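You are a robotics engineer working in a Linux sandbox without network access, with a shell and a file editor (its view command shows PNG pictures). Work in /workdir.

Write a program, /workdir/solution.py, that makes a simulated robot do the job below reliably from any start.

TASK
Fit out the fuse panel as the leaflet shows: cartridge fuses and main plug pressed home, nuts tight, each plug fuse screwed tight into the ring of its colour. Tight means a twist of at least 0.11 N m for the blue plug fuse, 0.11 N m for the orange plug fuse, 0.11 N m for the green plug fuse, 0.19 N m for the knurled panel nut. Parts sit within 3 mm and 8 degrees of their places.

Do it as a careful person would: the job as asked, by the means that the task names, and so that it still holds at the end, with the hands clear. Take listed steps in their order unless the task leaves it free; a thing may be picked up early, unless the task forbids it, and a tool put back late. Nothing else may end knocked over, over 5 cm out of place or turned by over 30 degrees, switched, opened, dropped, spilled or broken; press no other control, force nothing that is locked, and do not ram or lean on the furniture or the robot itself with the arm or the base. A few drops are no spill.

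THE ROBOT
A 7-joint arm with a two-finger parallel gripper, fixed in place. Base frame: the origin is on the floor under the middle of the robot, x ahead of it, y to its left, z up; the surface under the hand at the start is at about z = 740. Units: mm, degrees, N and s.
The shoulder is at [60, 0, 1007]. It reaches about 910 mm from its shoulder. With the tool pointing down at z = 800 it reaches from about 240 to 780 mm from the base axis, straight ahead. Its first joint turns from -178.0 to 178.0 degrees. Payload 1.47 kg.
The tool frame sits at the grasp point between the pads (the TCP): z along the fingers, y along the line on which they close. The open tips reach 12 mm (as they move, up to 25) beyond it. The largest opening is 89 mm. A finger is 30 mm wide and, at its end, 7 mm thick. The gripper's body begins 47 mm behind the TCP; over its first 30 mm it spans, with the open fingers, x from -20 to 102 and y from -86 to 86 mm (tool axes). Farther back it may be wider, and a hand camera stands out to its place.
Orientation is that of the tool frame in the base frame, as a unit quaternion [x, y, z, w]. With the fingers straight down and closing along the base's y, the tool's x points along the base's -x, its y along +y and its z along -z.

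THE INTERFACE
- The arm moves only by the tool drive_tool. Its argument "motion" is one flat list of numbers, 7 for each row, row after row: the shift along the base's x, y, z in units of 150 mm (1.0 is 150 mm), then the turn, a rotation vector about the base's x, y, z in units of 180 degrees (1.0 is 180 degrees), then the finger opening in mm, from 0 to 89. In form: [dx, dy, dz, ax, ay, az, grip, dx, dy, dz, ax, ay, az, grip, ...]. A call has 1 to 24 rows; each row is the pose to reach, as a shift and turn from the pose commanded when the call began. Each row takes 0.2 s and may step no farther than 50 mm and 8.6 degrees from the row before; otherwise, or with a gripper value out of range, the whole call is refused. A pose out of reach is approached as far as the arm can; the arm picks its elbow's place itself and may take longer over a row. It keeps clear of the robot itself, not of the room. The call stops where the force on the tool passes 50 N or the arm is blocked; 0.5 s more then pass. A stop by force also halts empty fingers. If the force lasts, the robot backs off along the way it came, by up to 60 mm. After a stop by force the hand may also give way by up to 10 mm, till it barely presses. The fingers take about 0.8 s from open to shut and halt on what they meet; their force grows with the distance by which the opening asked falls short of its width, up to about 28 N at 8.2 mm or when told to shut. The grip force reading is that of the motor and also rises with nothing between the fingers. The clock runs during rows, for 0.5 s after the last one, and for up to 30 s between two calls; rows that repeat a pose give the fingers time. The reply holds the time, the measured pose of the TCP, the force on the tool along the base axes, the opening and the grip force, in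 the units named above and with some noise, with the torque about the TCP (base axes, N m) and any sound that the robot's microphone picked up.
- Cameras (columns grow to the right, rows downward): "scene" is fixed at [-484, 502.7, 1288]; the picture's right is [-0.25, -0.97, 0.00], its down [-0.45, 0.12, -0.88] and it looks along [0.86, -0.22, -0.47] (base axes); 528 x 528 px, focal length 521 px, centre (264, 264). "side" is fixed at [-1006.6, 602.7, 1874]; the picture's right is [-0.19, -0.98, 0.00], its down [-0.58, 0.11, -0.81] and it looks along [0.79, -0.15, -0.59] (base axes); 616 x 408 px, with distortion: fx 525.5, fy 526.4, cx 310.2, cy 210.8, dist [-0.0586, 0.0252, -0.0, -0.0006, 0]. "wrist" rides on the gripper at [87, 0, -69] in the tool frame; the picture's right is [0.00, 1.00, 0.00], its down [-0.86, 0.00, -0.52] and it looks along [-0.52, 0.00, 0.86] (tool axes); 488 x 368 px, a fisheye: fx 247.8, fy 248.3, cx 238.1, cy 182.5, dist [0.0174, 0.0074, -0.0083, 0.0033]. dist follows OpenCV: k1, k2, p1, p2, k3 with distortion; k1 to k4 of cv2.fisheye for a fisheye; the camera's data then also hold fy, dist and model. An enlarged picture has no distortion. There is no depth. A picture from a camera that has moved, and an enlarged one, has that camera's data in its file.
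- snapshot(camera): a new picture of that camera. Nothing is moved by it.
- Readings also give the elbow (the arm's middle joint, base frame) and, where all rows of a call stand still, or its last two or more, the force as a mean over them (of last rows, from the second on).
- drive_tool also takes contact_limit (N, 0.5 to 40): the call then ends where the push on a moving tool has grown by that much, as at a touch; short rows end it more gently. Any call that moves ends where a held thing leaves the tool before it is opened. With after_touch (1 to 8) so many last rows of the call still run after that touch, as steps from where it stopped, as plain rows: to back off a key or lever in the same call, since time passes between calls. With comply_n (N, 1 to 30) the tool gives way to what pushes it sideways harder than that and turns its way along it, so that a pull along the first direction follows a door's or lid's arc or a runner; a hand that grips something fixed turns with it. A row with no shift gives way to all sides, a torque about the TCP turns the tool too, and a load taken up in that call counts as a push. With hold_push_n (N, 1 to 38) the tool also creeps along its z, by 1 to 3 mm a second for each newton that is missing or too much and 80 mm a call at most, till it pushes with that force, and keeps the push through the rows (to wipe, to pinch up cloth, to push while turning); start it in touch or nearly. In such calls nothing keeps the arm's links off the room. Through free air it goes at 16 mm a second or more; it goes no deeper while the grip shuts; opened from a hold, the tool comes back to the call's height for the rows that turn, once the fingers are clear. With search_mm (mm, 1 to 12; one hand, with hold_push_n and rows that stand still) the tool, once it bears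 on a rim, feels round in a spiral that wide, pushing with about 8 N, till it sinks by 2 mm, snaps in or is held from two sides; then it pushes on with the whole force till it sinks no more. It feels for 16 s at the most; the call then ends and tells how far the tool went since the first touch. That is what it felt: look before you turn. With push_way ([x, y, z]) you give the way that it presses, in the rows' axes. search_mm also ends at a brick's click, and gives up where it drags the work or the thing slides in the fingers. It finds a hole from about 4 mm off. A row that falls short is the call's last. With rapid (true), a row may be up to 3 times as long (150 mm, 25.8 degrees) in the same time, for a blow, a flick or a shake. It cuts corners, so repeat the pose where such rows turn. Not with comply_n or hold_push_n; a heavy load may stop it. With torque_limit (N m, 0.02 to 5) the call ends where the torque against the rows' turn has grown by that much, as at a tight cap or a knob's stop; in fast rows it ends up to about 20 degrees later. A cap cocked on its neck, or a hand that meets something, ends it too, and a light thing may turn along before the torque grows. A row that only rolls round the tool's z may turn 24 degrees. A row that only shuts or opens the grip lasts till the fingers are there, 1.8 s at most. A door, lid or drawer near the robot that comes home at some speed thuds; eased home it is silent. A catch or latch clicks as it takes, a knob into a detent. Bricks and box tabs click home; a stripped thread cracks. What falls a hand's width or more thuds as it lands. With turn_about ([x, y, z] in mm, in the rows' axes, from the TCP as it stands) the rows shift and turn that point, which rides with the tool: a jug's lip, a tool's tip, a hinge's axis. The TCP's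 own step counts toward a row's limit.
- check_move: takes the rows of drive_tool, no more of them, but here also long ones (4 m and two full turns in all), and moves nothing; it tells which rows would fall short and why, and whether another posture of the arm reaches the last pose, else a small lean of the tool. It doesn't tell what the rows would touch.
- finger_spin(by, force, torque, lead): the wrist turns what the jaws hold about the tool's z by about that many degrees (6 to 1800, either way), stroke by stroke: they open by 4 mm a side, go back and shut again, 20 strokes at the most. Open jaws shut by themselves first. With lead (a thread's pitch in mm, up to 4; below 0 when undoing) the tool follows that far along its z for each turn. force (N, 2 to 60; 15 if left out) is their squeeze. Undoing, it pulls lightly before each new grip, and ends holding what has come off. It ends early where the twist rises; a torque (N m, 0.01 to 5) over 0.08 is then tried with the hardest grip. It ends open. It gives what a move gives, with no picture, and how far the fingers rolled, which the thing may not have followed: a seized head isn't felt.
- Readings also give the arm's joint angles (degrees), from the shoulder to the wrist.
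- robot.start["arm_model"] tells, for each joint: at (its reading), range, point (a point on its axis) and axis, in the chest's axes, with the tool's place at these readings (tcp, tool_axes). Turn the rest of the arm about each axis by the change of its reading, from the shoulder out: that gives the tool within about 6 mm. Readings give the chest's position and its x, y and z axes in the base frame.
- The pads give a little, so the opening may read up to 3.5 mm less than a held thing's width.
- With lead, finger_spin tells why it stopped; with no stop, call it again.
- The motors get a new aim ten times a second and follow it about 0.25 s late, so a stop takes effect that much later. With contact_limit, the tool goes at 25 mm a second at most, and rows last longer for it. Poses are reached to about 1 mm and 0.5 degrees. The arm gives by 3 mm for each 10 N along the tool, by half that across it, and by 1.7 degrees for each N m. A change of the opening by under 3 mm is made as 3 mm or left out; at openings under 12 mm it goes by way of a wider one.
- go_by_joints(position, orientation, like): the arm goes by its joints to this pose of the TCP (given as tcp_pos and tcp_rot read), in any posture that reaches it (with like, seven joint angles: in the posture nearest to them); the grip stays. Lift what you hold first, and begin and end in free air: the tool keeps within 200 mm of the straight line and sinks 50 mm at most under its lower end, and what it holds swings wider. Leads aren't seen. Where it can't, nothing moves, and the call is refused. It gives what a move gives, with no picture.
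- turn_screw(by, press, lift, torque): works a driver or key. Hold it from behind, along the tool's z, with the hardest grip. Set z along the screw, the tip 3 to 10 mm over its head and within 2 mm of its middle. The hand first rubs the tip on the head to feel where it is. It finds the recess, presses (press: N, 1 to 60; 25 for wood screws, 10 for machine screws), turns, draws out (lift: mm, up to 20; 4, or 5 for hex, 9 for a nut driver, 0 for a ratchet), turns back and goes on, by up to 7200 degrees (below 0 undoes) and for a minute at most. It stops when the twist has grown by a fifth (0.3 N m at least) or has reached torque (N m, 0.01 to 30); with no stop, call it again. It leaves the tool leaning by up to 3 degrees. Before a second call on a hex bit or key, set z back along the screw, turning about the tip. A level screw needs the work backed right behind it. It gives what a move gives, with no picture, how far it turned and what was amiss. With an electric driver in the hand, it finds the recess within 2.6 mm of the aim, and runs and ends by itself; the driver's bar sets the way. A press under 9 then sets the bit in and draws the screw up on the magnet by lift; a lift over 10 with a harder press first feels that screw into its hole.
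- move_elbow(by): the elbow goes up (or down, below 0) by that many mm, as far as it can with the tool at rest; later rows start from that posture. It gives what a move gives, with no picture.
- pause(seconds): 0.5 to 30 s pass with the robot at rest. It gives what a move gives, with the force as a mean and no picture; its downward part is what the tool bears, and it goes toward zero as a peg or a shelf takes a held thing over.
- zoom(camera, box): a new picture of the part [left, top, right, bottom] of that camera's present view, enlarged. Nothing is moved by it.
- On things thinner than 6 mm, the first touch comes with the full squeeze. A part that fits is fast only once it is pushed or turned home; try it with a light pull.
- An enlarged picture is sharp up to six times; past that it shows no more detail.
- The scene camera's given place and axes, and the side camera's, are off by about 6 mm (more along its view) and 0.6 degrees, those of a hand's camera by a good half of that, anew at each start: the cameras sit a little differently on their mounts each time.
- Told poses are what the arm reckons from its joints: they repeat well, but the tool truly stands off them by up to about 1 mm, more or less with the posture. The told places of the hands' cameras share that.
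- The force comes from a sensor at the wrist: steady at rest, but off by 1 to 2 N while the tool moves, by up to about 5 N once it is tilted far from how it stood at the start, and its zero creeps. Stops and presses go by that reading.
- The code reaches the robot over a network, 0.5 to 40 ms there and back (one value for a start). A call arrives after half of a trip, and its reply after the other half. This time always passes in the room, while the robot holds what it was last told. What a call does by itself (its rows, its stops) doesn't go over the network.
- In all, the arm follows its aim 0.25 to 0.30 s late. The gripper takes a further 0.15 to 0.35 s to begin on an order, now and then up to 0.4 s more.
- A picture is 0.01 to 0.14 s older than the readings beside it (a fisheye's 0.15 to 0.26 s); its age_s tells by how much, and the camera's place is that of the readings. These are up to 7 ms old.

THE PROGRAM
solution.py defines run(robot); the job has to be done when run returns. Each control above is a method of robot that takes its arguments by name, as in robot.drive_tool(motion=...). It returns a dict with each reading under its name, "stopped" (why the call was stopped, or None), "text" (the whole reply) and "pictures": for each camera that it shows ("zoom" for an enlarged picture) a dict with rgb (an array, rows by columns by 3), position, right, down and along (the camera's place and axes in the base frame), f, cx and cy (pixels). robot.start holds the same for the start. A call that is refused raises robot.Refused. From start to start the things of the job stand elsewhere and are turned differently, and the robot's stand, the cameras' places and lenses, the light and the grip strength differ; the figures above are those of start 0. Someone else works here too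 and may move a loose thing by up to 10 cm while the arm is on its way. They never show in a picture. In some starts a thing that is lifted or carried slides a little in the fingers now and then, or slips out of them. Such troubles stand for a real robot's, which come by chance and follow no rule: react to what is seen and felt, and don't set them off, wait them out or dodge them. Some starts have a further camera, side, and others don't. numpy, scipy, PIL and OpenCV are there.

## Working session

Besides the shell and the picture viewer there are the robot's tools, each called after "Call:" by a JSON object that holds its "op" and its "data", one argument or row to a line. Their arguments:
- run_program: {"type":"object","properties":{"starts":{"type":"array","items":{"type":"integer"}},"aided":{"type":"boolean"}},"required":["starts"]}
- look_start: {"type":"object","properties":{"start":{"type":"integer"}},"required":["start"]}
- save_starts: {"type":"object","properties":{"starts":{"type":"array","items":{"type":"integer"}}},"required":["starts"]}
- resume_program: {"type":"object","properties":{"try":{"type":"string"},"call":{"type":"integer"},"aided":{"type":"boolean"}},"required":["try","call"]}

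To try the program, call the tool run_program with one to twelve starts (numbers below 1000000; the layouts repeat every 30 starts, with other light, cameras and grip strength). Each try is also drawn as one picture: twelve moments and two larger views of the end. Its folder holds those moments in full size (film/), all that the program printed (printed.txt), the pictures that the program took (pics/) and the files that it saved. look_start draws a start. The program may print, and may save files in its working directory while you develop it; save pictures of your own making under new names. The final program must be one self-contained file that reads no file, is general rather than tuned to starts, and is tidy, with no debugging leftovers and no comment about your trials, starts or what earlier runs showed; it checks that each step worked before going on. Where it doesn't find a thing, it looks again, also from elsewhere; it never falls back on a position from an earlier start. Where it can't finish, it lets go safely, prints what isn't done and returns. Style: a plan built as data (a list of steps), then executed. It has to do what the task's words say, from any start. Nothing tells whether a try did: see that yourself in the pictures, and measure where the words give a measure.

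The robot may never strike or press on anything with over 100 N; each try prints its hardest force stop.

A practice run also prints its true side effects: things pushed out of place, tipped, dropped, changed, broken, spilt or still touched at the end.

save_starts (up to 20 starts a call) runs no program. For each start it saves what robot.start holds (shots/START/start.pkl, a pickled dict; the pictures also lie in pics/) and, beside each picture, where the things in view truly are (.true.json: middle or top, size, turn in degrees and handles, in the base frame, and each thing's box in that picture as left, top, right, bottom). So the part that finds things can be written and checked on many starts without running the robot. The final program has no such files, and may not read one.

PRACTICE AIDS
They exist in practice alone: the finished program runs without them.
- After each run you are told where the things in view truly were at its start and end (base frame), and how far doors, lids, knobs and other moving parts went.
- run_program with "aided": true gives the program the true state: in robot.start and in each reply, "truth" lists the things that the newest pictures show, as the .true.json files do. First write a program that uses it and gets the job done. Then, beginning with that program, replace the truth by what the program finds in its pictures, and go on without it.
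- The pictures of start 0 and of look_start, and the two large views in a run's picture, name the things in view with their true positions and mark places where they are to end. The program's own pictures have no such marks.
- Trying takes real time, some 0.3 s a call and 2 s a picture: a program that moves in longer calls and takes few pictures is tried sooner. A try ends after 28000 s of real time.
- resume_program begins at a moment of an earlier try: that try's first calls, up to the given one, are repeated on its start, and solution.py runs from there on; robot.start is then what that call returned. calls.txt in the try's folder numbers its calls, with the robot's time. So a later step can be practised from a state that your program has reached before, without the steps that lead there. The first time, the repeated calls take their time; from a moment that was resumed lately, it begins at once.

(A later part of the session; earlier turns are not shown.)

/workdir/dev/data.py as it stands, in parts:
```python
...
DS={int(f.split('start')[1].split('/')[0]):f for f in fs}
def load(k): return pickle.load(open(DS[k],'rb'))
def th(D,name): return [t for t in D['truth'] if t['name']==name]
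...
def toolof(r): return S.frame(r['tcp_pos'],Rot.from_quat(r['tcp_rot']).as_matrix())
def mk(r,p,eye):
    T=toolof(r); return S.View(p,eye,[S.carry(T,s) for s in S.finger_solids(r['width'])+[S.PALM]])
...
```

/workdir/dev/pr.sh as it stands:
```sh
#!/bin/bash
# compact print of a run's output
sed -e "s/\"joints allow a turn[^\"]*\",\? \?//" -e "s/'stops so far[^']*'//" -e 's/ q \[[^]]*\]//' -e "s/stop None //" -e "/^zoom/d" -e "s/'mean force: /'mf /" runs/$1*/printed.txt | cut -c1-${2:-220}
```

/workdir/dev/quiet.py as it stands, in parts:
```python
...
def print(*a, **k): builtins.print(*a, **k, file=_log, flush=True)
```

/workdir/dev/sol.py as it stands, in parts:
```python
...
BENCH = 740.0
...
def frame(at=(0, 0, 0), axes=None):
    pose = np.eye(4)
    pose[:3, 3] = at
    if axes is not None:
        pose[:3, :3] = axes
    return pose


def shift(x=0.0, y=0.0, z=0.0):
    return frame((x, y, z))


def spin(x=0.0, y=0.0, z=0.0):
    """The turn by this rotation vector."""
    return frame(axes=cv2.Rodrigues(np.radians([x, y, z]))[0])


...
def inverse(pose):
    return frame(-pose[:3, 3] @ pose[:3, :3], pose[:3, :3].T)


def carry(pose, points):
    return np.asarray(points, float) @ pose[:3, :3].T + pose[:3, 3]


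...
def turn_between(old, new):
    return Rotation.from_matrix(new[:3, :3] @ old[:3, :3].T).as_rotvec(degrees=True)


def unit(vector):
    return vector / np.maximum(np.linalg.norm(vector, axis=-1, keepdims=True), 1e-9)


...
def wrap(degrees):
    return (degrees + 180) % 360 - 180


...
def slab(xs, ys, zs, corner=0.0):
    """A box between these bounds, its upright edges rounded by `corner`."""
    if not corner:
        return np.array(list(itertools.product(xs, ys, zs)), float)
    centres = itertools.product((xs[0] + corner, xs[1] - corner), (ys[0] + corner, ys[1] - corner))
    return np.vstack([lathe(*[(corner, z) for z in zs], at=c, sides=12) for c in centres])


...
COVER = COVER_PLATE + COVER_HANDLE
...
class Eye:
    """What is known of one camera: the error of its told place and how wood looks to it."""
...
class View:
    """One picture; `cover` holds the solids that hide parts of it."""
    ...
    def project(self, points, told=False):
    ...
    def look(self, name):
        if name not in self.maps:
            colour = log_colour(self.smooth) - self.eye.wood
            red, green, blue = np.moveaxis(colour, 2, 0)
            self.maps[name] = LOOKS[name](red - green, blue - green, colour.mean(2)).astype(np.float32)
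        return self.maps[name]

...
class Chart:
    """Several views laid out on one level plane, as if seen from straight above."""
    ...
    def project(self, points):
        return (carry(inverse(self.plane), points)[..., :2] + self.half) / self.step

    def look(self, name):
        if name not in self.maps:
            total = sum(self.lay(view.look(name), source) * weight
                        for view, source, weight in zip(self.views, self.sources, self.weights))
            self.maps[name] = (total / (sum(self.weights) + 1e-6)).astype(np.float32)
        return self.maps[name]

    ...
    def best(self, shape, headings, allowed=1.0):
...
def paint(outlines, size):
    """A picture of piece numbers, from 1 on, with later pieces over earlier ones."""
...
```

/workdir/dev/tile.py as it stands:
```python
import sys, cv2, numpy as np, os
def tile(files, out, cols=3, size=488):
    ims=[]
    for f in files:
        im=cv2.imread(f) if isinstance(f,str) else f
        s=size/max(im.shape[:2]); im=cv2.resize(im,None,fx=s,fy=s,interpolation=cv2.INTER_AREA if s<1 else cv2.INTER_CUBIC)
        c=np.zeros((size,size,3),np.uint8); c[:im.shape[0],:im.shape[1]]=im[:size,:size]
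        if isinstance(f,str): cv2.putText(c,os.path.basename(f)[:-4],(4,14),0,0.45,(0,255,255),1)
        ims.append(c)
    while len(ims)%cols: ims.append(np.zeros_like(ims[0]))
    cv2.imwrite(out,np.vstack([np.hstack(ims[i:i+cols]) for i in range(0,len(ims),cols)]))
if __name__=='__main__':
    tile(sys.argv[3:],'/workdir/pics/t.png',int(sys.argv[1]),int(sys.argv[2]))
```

```bash
cd /workdir/dev; cat > s3.py <<'E'
from data import *
from sol import *
ims=[]
ON=[('wood',slab((-170,170),(-84,84),(0,)))]+COVER
for k in range(20):
    st=pickle.load(open(f'/workdir/shots/{k}/start.pkl','rb')); t0=time.time()
    V={c:(mk(st,p,Eye(p)) if c=='wrist' else View(p,Eye(p))) for c,p in st['pictures'].items()}
    s=f'{k} '
    if k in DS: s+='true %s %s '%(th(load(k),'panel cover')[0]['centre'][:2],th(load(k),'panel cover')[0]['yaw'])
    for names in(['wrist'],['scene'],['side']):
        C=Chart([V[n] for n in names],shift(400,200,BENCH+3),(500,600),4); best=(-9,)
        for h in range(0,360,6):
            pose=C.plane@spin(z=h); out=[C.project(carry(pose,p))-C.half/C.step for _,p in ON]
            reach=int(np.abs(np.vstack(out)).max()+2); lab=paint([o+reach for o in out],(2*reach+1,)*2)
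            m=[]
            for name in('wood','grey','light','ring'):
                own=np.array([False]+[l==name for l,_ in ON])[lab].astype(np.float32); rest=(lab>0)-own
                m.append(cv2.filter2D(C.look(name),-1,own/own.sum()-rest/rest.sum(),borderType=cv2.BORDER_CONSTANT))
            sc=np.prod(np.clip(m,0.02,1),0)**.25; at=np.unravel_index(sc.argmax(),sc.shape)
            if sc[at]>best[0]: best=(sc[at],C.points[at][:2],h,np.array(m)[:,at[0],at[1]])
        s+='| %.2f %s %d %s'%(best[0],best[1].astype(int),best[2],best[3].round(1))
    print(s,'%.1f'%(time.time()-t0))
E
python3 s3.py
```

```text
0 true [344.0, 288.0] -46.0 | 0.50 [348 292] 312 [0.6 0.6 0.5 0.3]| 0.45 [304 308] 312 [0.7 0.6 0.6 0.1]| 0.29 [324 292] 312 [0.8 0.6 0.7 0. ] 2.6
1 true [493.0, 34.0] -87.0 | 0.35 [484  36] 276 [0.4 0.5 0.3 0.3]| 0.52 [496  32] 276 [0.7 0.7 0.6 0.2]| 0.28 [488  28] 276 [0.7 0.6 0.7 0. ] 2.5
2 true [378.0, 267.0] -38.0 | 0.39 [384 272] 318 [0.5 0.5 0.4 0.2]| 0.50 [380 268] 324 [0.8 0.7 0.7 0.2]| 0.39 [372 264] 324 [0.8 0.7 0.7 0.1] 2.5
3 | 0.33 [380 184] 318 [0.7 0.6 0.8 0. ]| 0.35 [364 192] 318 [0.8 0.6 0.7 0. ]| 0.25 [ -28 -208] 180 [0.2 0.2 0.6 0.3] 2.5
4 true [368.0, 256.0] -45.0 | 0.20 [800 104] 114 [0.1 0.2 0.6 0.1]| 0.47 [356 272] 312 [0.7 0.7 0.7 0.2]| 0.28 [380 252] 312 [0.7 0.6 0.7 0. ] 2.5
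5 | 0.25 [344 372] 318 [ 0.6  0.7  0.4 -0. ]| 0.36 [348 372] 318 [0.7 0.6 0.6 0.1]| 0.35 [344 376] 318 [0.7 0.7 0.7 0. ] 2.5
6 true [419.0, 154.0] 129.0 | 0.45 [412 160] 132 [0.4 0.6 0.6 0.3]| 0.53 [428 156] 132 [0.7 0.6 0.7 0.3]| 0.52 [424 152] 126 [0.7 0.7 0.7 0.2] 2.6
7 true [498.0, 222.0] -42.0 | 0.44 [496 224] 318 [0.8 0.7 0.6 0.1]| 0.59 [500 224] 318 [0.8 0.8 0.7 0.3]| 0.09 [688  60] 90 [0.4 0.1 0.  0.2] 2.6
8 true [374.0, 258.0] -42.0 | 0.57 [372 256] 318 [0.7 0.8 0.7 0.3]| 0.09 [544  64] 132 [ 0.5  0.  -0.   0.3]| 0.40 [376 256] 318 [0.7 0.7 0.6 0.1] 2.6
9 true [257.0, 317.0] -44.0 | 0.57 [256 316] 318 [0.7 0.8 0.6 0.3]| 0.42 [248 332] 318 [0.8 0.6 0.6 0.1]| 0.28 [248 320] 318 [0.8 0.6 0.7 0. ] 2.6
10 true [319.0, 237.0] -45.0 | 0.57 [312 228] 318 [0.7 0.7 0.6 0.3]| 0.45 [324 240] 312 [0.7 0.7 0.6 0.1]| 0.21 [328 360] 42 [0.3 0.1 0.6 0.1] 2.6
11 true [404.0, 388.0] -43.0 | 0.44 [400 380] 318 [0.5 0.6 0.4 0.3]| 0.34 [368 396] 318 [0.8 0.6 0.7 0. ]| 0.43 [392 388] 318 [0.8 0.7 0.7 0.1] 2.6
12 true [268.0, 293.0] -45.0 | 0.46 [268 296] 318 [0.6 0.7 0.7 0.1]| 0.46 [268 296] 318 [0.7 0.7 0.6 0.2]| 0.29 [264 304] 318 [0.7 0.7 0.7 0. ] 2.6
13 true [362.0, 287.0] -46.0 | 0.49 [364 284] 312 [0.5 0.5 0.7 0.4]| 0.49 [360 284] 312 [0.8 0.7 0.7 0.2]| 0.35 [360 284] 312 [0.7 0.6 0.7 0. ] 2.6
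14 true [274.0, 289.0] -51.0 | 0.24 [540 316] 342 [0.2 0.2 0.7 0.1]| 0.46 [260 296] 312 [0.7 0.6 0.6 0.2]| 0.28 [280 288] 312 [0.7 0.6 0.7 0. ] 2.6
15 true [336.0, 380.0] -48.0 | 0.46 [328 380] 312 [0.8 0.8 0.7 0.1]| 0.49 [316 380] 312 [0.8 0.7 0.7 0.1]| 0.48 [340 384] 312 [0.8 0.8 0.8 0.1] 2.6
16 true [418.0, 224.0] -43.0 | 0.53 [412 224] 318 [0.8 0.7 0.6 0.2]| 0.51 [432 224] 318 [0.7 0.7 0.8 0.2]| 0.37 [408 228] 318 [0.8 0.7 0.7 0. ] 2.6
17 true [430.0, 226.0] -40.0 | 0.45 [432 228] 318 [0.5 0.6 0.4 0.3]| 0.35 [444 208] 318 [0.7 0.6 0.7 0.1]| 0.34 [436 228] 318 [0.8 0.7 0.7 0. ] 2.6
18 | 0.44 [412 380] 318 [0.7 0.7 0.7 0.1]| 0.37 [408 364] 318 [0.8 0.7 0.7 0.1]| 0.34 [412 392] 318 [0.7 0.7 0.7 0. ] 2.6
19 | 0.50 [364 372] 318 [0.7 0.7 0.7 0.2]| 0.31 [340 384] 318 [0.8 0.6 0.7 0. ]| 0.22 [340 488] 48 [0.3 0.2 0.5 0.1] 2.6
```

```bash
cd /workdir/dev; cat > s4.py <<'E'
from data import *
from sol import *
D=load(11); print(D['start']['arm_model']); print({k:v for k,v in D['views'][4][2].items() if k!='rgb'}); print(D['views'][4][1]['text'])
M=[];J=[]
for k in DS:
    D=load(k)
    for v in D['views']:
        T=toolof(v[1]); V=View(v[2],None); M.append(inverse(T)@V.told)
        z,x,p=T[:3,2],T[:3,0],T[:3,3]; rad=unit((p-[60,0,0])*[1,1,0]); u=unit(rad-z*(rad@z)); w=p-247*z-76*u
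        J.append([k,np.degrees(np.arctan2(np.cross(u,x)@z,u@x)),*v[1]['joint angles'],np.linalg.norm(w-[60,0,1007]),'out of' in v[1]['text']])
m=frame(np.mean([a[:3,3] for a in M],0),Rot.from_matrix([a[:3,:3] for a in M]).mean().as_matrix()); print(m)
E=np.array([np.r_[(a@inverse(m))[:3,3],turn_between(m,a)] for a in M]); print(E.std(0),np.abs(E).max(0))
J=np.array(J); d=wrap(J[:,8]-J[:,1]); print('j7-roll',np.percentile(d,[0,5,50,95,100])); print(J[np.argsort(-J[:,9])[:8]]); print(J[np.argsort(-abs(d))[:4]])
E
python3 s4.py; cd ..; ls runs/008*/pics runs/007*/pics runs/005*/pics | head -80
```

```text
{'at': [86.77, -42.95, -55.59, 125.38, -34.34, 83.51, -135.64], 'range': [[-175.0, 175.0], [-116.0, 118.0], [-175.0, 175.0], [-3.0, 181.0], [-175.0, 175.0], [-95.0, 178.0], [-175.0, 175.0]], 'point': [[60.0, 0.0, 0.0], [60.0, 0.0, 0.0], [48.8, -199.3, 214.5], [93.2, -180.1, 234.7], [372.9, 30.7, 260.6], [372.9, 30.7, 260.6], [427.5, 84.0, 163.8]], 'axis': [[0.0, 0.0, 1.0], [-0.9984, 0.0563, 0.0], [-0.0384, -0.6802, 0.732], [-0.5303, 0.6347, 0.5621], [0.7128, 0.6927, -0.1099], [-0.6968, 0.7172, 0.0017], [0.0011, 0.0034, -1.0]], 'slides': [False, False, False, False, False, False, False], 'tcp': [427.7, 84.5, 14.0], 'tool_axes': [[-1.0, 0.0033, -0.0011], [0.0033, 1.0, 0.0034], [0.0011, 0.0034, -1.0]]}
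{'position': array([614.8, 409.1, 974.6]), 'right': array([-0.71, -0.71, -0.  ]), 'down': array([-0.61,  0.6 ,  0.52]), 'along': array([-0.37,  0.37, -0.86]), 'f': 406.6, 'cx': 245.3, 'cy': 243.8, 'age_s': 0.2}
t: 20.1
tcp_pos: [553.1, 471.1, 905.5]
tcp_rot: [0.924, -0.383, -0.002, -0.001]
contact_force: [-0.2, -0.4, 0.1]
moment: [0.06, -0.03, 0.01]
width: 88.7
grasp_force: 0.1
joint angles: [55.6, 50.8, -23.7, 55.0, 18.8, 77.4, 80.9]
elbow: [223.1, 199.8, 1155.1]
joints allow a turn about the tool's z of: [100.0, -270.0]
chest position: [-0.0, -0.1, 1006.9]
chest axes: [[1.0, 0.0, 0.0], [0.0, 1.0, 0.0], [0.0, 0.0, 1.0]]
[[ -0.    -0.86  -0.52  86.91]
 [  1.    -0.    -0.     0.01]
 [  0.    -0.52   0.86 -69.58]
 [  0.     0.     0.     1.  ]]
[0.36 0.28 0.23 0.06 0.07 0.06] [1.33 0.89 0.81 0.18 0.2  0.19]
j7-roll [-23.73 -12.04   1.34  14.65  22.68]
[[  11.   -111.25   23.5    68.4     1.5    22.     -1.4    89.5  -111.    648.92    1.  ]
 [   9.    -53.38   78.9    69.9    17.5    19.8   -16.4    91.2   -50.4   648.89    1.  ]
 [   8.    -60.64   71.8    70.1    14.     19.9   -13.2    90.5   -58.3   648.78    0.  ]
 [  15.    -53.97   79.4    70.8     9.9    18.7    -9.3    90.3   -52.5   648.71    1.  ]
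 [  17.   -121.56   14.     70.7    -4.4    17.8     4.2    91.5  -122.2   648.56    1.  ]
 [   7.   -114.93   20.     66.7    -0.7    25.2     0.8    87.9  -115.2   648.51    1.  ]
 [  11.    -68.37   63.6    66.8    12.8    25.3   -11.7    88.6   -65.8   648.5     1.  ]
 [   1.    -56.69   30.2    66.4    14.1    26.7   -12.5    87.6   -53.9   648.25    1.  ]]
[[  6.   -17.97  38.6   -3.    -8.9  139.3   29.3   15.5  -41.7  338.8    0.  ]
 [ 12.    42.62  67.7    8.9   22.9  107.4  -35.2   46.7   65.3  474.32   0.  ]
 [ 14.    41.89  65.8    8.1   23.9  108.4  -34.6   46.    64.3  471.28   0.  ]
 [  6.   -39.34  26.9    5.3  -23.2  111.9   32.9   43.7  -61.1  457.49   0.  ]]
runs/005_start0/pics:
000_scene.json
000_scene.png
000_side.json
000_side.png
000_wrist.json
000_wrist.png
017_zoom.json
017_zoom.png
022_zoom.json
022_zoom.png
037_zoom.json
037_zoom.png
041_zoom.json
041_zoom.png
060_zoom.json
060_zoom.png
066_zoom.json
066_zoom.png
071_zoom.json
071_zoom.png
086_zoom.json
086_zoom.png
090_zoom.json
090_zoom.png
109_zoom.json
109_zoom.png

runs/007_start0/pics:
000_scene.json
000_scene.png
000_side.json
000_side.png
000_wrist.json
000_wrist.png
011_wrist.json
011_wrist.png
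012_scene.json
012_scene.png
014_wrist.json
014_wrist.png
034_wrist.json
034_wrist.png
040_zoom.json
040_zoom.png
047_zoom.json
047_zoom.png
058_zoom.json
058_zoom.png
059_wrist.json
059_wrist.png
062_wrist.json
062_wrist.png
065_wrist.json
065_wrist.png
068_wrist.json
068_wrist.png
071_wrist.json
071_wrist.png

runs/008_start0/pics:
138_wrist.json
138_wrist.png
150_zoom.json
150_zoom.png
156_zoom.json
156_zoom.png
169_zoom.json
169_zoom.png
171_wrist.json
171_wrist.png
205_wrist.json
205_wrist.png
216_zoom.json
216_zoom.png
217_wrist.json
217_wrist.png
223_zoom.json
223_zoom.png
244_zoom.json
```

```bash
cd /workdir; python3 dev/tile.py 4 390 runs/005_start0/pics/0{17,22}_zoom.png runs/007_start0/pics/0{11,14}_wrist.png runs/007_start0/pics/0{40,47}_zoom.png runs/008_start0/pics/1{50,56}_zoom.png runs/008_start0/pics/171_wrist.png runs/008_start0/pics/2{16,23,44}_zoom.png; grep -h -A12 -n "plug" runs/008*/printed.txt | tail -5 | cut -c1-200; bash dev/pr.sh 008 200 | tail -32
```

```text
yaw -19.7 [-0.01, 0.01, 0.03] [-0.2, 0.2, 0.1] [503.3, 334.2, 801.8] 32.9 []
yaw -22.8 [-0.06, -0.05, 0.06] [-0.3, 0.4, 0.2] [503.3, 334.3, 801.8] 32.9 []
yaw -25.4 [-0.07, 0.0, 0.1] [0.2, 0.5, 0.1] [503.3, 334.3, 801.7] 32.9 []
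yaw -28.6 [-0.04, 0.04, 0.14] [0.5, 0.4, 0.0] [503.3, 334.3, 801.7] 32.9 []
yaw -31.6 [-0.1, -0.12, 0.15] [-0.1, 0.2, 0.1] [503.4, 334.4, 801.7] 32.9 []
yaw -34.4 [-0.04, -0.04, 0.17] [-0.1, 0.3, -0.1] [503.4, 334.4, 801.7] 32.9 []
yaw -37.6 [-0.02, -0.07, 0.19] [-0.2, 0.2, 0.0] [503.4, 334.5, 801.7] 32.9 []
yaw -40.2 [-0.09, -0.05, 0.25] [0.1, 0.5, -0.1] [503.4, 334.5, 801.7] 32.6 []
   TRUTH [([504.0, 334.0, 775.0], 148.0, 0), ([640.0, 68.0, 758.0], 43.0, 0)]
grip main t 318.3 p [97.8, 548.4, 791.4] cmd [ 97.3 548.7 791.3] F [0.1, 0.3, 0.1] M [-0.04, 0.01, 0.0] w 11.8 27.7 | ['mf [0.04, 0.13, 0.1]', ]
   TRUTH [([97.0, 549.0, 852.0], 166.0, 1)]
over t 326.0 p [430.7, 451.6, 832.6] cmd [431.16 452.24 832.2 ] F [-0.1, 0.1, -0.4] M [0.0, -0.02, -0.01] w 11.8 28.1 | []
down t 327.0 p [430.9, 451.6, 830.1] cmd [431.16 452.24 830.2 ] F [0.0, 0.3, -0.3] M [-0.04, 0.0, 0.0] w 11.8 28.2 | []
down t 327.9 p [430.6, 451.7, 828.2] cmd [431.16 452.24 828.2 ] F [-0.2, 0.3, -0.2] M [-0.04, -0.03, 0.0] w 11.8 27.9 | []
down t 328.9 p [431.5, 452.0, 826.3] cmd [431.16 452.24 826.2 ] F [0.5, 0.6, -0.1] M [-0.04, -0.04, 0.01] w 11.8 28.0 | []
down t 329.9 p [431.6, 452.0, 825.2] cmd [431.16 452.24 824.2 ] F [0.2, 0.2, 2.6] M [-0.07, -0.02, -0.05] w 11.8 28.1 | []
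down t 330.8 p [431.5, 452.1, 824.0] cmd [431.16 452.24 822.2 ] F [0.4, -0.6, 4.1] M [-0.08, -0.08, -0.07] w 11.8 28.1 | []
down t 331.8 p [431.8, 452.3, 823.2] cmd [431.16 452.24 820.2 ] F [-0.2, -1.3, 5.6] M [-0.13, -0.07, -0.07] w 11.8 27.5 | []
down t 332.7 p [431.8, 452.4, 820.8] cmd [431.16 452.24 818.2 ] F [0.4, -1.1, 4.9] M [-0.12, 0.0, -0.12] w 11.8 28.0 | []
down t 333.7 p [431.8, 452.5, 820.7] cmd [431.16 452.24 816.2 ] F [-0.4, -2.3, 7.4] M [-0.15, 0.04, -0.12] w 11.8 27.4 | []
down t 334.6 p [431.8, 452.3, 820.1] cmd [431.16 452.24 814.2 ] F [-0.7, -1.7, 9.0] M [-0.16, 0.01, -0.14] w 11.8 27.6 | []
down t 335.6 p [431.8, 452.5, 819.4] cmd [431.16 452.24 812.2 ] F [-1.4, -3.1, 11.3] M [-0.17, 0.09, -0.14] w 11.8 28.4 | []
down t 336.5 p [431.9, 452.7, 818.9] cmd [431.16 452.24 810.2 ] F [-2.8, -5.5, 14.7] M [-0.28, 0.13, -0.12] w 11.8 28.1 | []
down t 337.5 p [431.8, 452.6, 818.3] cmd [431.16 452.24 808.2 ] F [-2.7, -5.0, 16.1] M [-0.26, 0.16, -0.13] w 11.8 28.6 | []
down t 338.4 p [431.6, 452.5, 814.3] cmd [431.16 452.24 806.2 ] F [-1.9, -2.9, 13.1] M [-0.26, 0.06, -0.13] w 11.8 28.0 | ['heard: snap']
down t 339.4 p [431.6, 452.6, 814.2] cmd [431.16 452.24 804.2 ] F [-2.7, -4.2, 16.6] M [-0.37, 0.15, -0.13] w 11.8 27.7 | []
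down t 340.3 p [431.7, 452.6, 814.2] cmd [431.16 452.24 802.2 ] F [-3.9, -5.8, 19.9] M [-0.43, 0.2, -0.12] w 11.8 27.3 | []
down t 341.3 p [431.7, 452.6, 814.2] cmd [431.16 452.24 800.2 ] F [-5.2, -7.7, 23.4] M [-0.44, 0.26, -0.13] w 11.8 28.7 | []
down t 342.2 p [431.7, 452.6, 814.2] cmd [431.16 452.24 798.2 ] F [-6.6, -9.3, 26.7] M [-0.46, 0.26, -0.12] w 11.8 28.0 | []
down t 343.2 p [431.7, 452.6, 814.1] cmd [431.16 452.24 796.2 ] F [-7.8, -10.8, 30.0] M [-0.45, 0.27, -0.13] w 11.8 27.7 | []
down t 344.1 p [431.7, 452.7, 814.0] cmd [431.16 452.24 794.2 ] F [-8.9, -12.5, 33.1] M [-0.4, 0.24, -0.13] w 11.8 28.0 | []
   TRUTH [([432.0, 453.0, 785.0], 135.0, 0)]
```

View /workdir/pics/t.png

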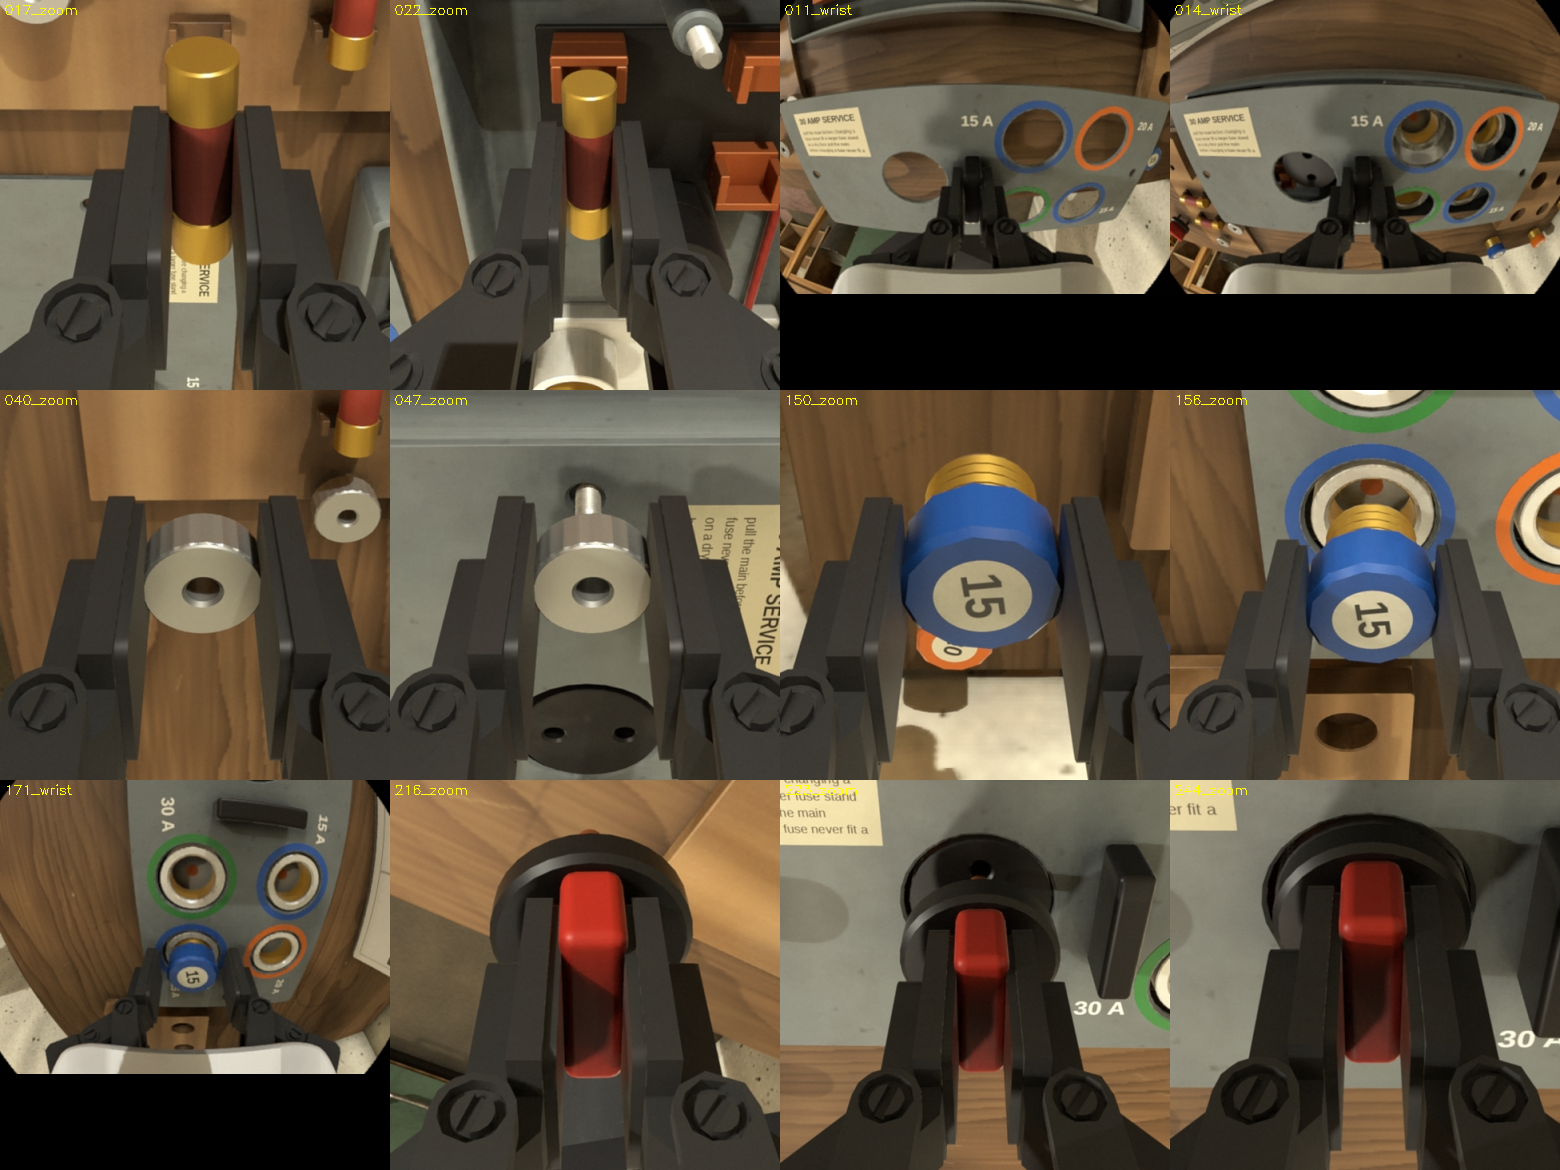

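```bash
cd /workdir; grep -h -E "^roll|Refused|\{" runs/010_start*/printed.txt | cut -c1-170 | head -24; bash dev/pr.sh 008 170 | grep -v "^down\|^yaw" | head -40; sed -n 1,60p dev/e5.py | cut -c1-200 | grep -n -i -A8 "fuse" | head -40
```

```text
grip t 163.4 p [367.3, 518.2, 806.5] cmd [367.4 518.2 807. ] F [-0.5, 0.1, 0.2] M [-0.05, -0.03, 0.0] w 23.3 28.1 | ['mf [-0.22, 0.2, 0.27]', ]
stroke yaw -45.0 t 170.7 p [367.4, 518.1, 806.1] cmd [367.4 518.2 807. ] F [0.3, 1.4, 0.1] M [-0.05, -0.03, -0.02] w 23.3 28.3 | []
30.670644760131836
grip t 176.0 p [367.6, 517.7, 806.2] cmd [367.4 518.2 807. ] F [0.2, 0.5, 0.4] M [-0.08, 0.04, -0.02] w 23.3 28.6 | ['mf [0.11, 0.54, 0.18]', ]
stroke yaw 123.9 t 177.1 p [367.6, 517.7, 806.2] cmd [367.6 517.7 806.2] F [0.2, 0.1, 0.6] M [-0.06, 0.02, -0.02] w 23.3 28.0 stop stopped in row 3: the torque grew by th
11.466068506240845
   TRUTH [([243.0, 460.0, 755.0], -2.0, 0), ([367.0, 518.0, 786.0], 34.0, 0)]
grip fuse t 235.2 p [484.0, 122.4, 787.7] cmd [483.4 122.3 787.9] F [0.0, 0.5, 0.6] M [-0.09, -0.01, 0.0] w 32.9 27.7 | ['mf [-0.06, 0.43, 0.4]', ]
over t 242.5 p [504.4, 333.4, 828.3] cmd [503.72 333.93 828.5 ] F [0.0, 0.4, 0.1] M [-0.06, -0.01, 0.0] w 32.9 27.9 | []
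   TRUTH [([504.0, 334.0, 780.0], -38.0, 0), ([640.0, 68.0, 758.0], 43.0, 0)]
grip t 258.5 p [504.2, 334.0, 806.8] cmd [504.1 333.9 809.6] F [0.2, 0.1, 0.7] M [-0.12, 0.05, 0.0] w 32.9 27.8 | ['mf [-0.03, 0.38, 0.56]', ]
stroke yaw -44.8 t 267.1 p [503.7, 334.3, 805.0] cmd [504.1 333.9 807.8] F [-1.0, 1.2, 0.1] M [-0.08, -0.01, -0.01] w 32.9 27.6 | []
28.019805908203125
grip t 271.9 p [504.0, 334.2, 805.3] cmd [504.1 333.9 807.8] F [-0.1, 0.0, 0.6] M [-0.06, 0.03, -0.01] w 32.9 28.0 | ['mf [0.04, 0.29, 0.51]', ]
stroke yaw -45.0 t 280.4 p [503.9, 334.2, 803.6] cmd [504.1 333.9 806. ] F [-0.3, 0.0, 3.2] M [-0.03, 0.0, 0.02] w 32.9 27.3 | []
26.317521333694458
grip t 285.3 p [504.3, 333.7, 803.4] cmd [504.1 333.9 806. ] F [0.2, 0.8, 0.3] M [-0.07, 0.01, -0.01] w 32.9 28.3 | ['mf [0.13, 0.51, 0.21]', ]
stroke yaw -17.0 t 291.4 p [503.3, 334.2, 801.8] cmd [503.3 334.2 801.8] F [-1.3, 0.5, 0.1] M [-0.06, -0.01, -0.03] w 32.9 28.0 stop stopped in row 21: the torque grew by
22.318145990371704
   TRUTH [([504.0, 334.0, 775.0], 148.0, 0), ([640.0, 68.0, 758.0], 43.0, 0)]
grip main t 318.3 p [97.8, 548.4, 791.4] cmd [ 97.3 548.7 791.3] F [0.1, 0.3, 0.1] M [-0.04, 0.01, 0.0] w 11.8 27.7 | ['mf [0.04, 0.13, 0.1]', ]
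   TRUTH [([97.0, 549.0, 852.0], 166.0, 1)]
over t 326.0 p [430.7, 451.6, 832.6] cmd [431.16 452.24 832.2 ] F [-0.1, 0.1, -0.4] M [0.0, -0.02, -0.01] w 11.8 28.1 | []
   TRUTH [([432.0, 453.0, 785.0], 135.0, 0)]
26:    a.move(F + [0, 0, 130], down(135)); exact(a, F + [0, 0, 6 + 24.4]); a.move(grip=0); a.show('grip fuse')
27-    a.move(a.p + [0, 0, 90], hold=2); a.zoom_at(a.pos + [0, 0, -22], 35)
28-    a.move(W(90, -32, 130)); exact(a, W(90, -32, 36 + 24 + 24.4 + 4)); a.show('over'); a.zoom_at(a.pos + [0, 0, -32], 45)
29-    for i in range(16):
30-        a.move(a.p + [0, 0, -2], hold=1); a.show('down')
31-        if a.r['contact_force'][2] > 3: break
32:    a.zoom_at(a.pos + [0, 0, -22], 35); a.move(grip=42); a.take(robot.snapshot(camera='wrist')); tr(a, 'blue plug fuse'); a.sync(); a.move(R=down(135))
33:    screw(a, 'blue plug fuse', 42, 10, .2, 3.6)
34-    a.move(a.p + [0, 0, 80]); roll(a, -(135 - yaw(a)), 30)
35-    M = np.array([97., 549, 762])
36-    a.move(M + [0, 0, 130], down(75)); exact(a, M + [0, 0, 5 + 25]); a.move(grip=0); a.show('grip main')
37-    a.move(a.p + [0, 0, 90], hold=2); a.zoom_at(a.pos + [0, 0, -25], 35); a.take(robot.snapshot(camera='wrist')); tr(a, 'main plug')
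38-    a.move(W(-44.7, 0, 130), down(45)); exact(a, W(-44.7, 0, 36 + 27 + 25 + 4)); a.show('over'); a.zoom_at(a.pos + [0, 0, -32], 45)
39-    for i in range(22):
40-        a.move(a.p + [0, 0, -2], hold=1); a.show('down')
41-        if a.r['contact_force'][2] > 30: break
```

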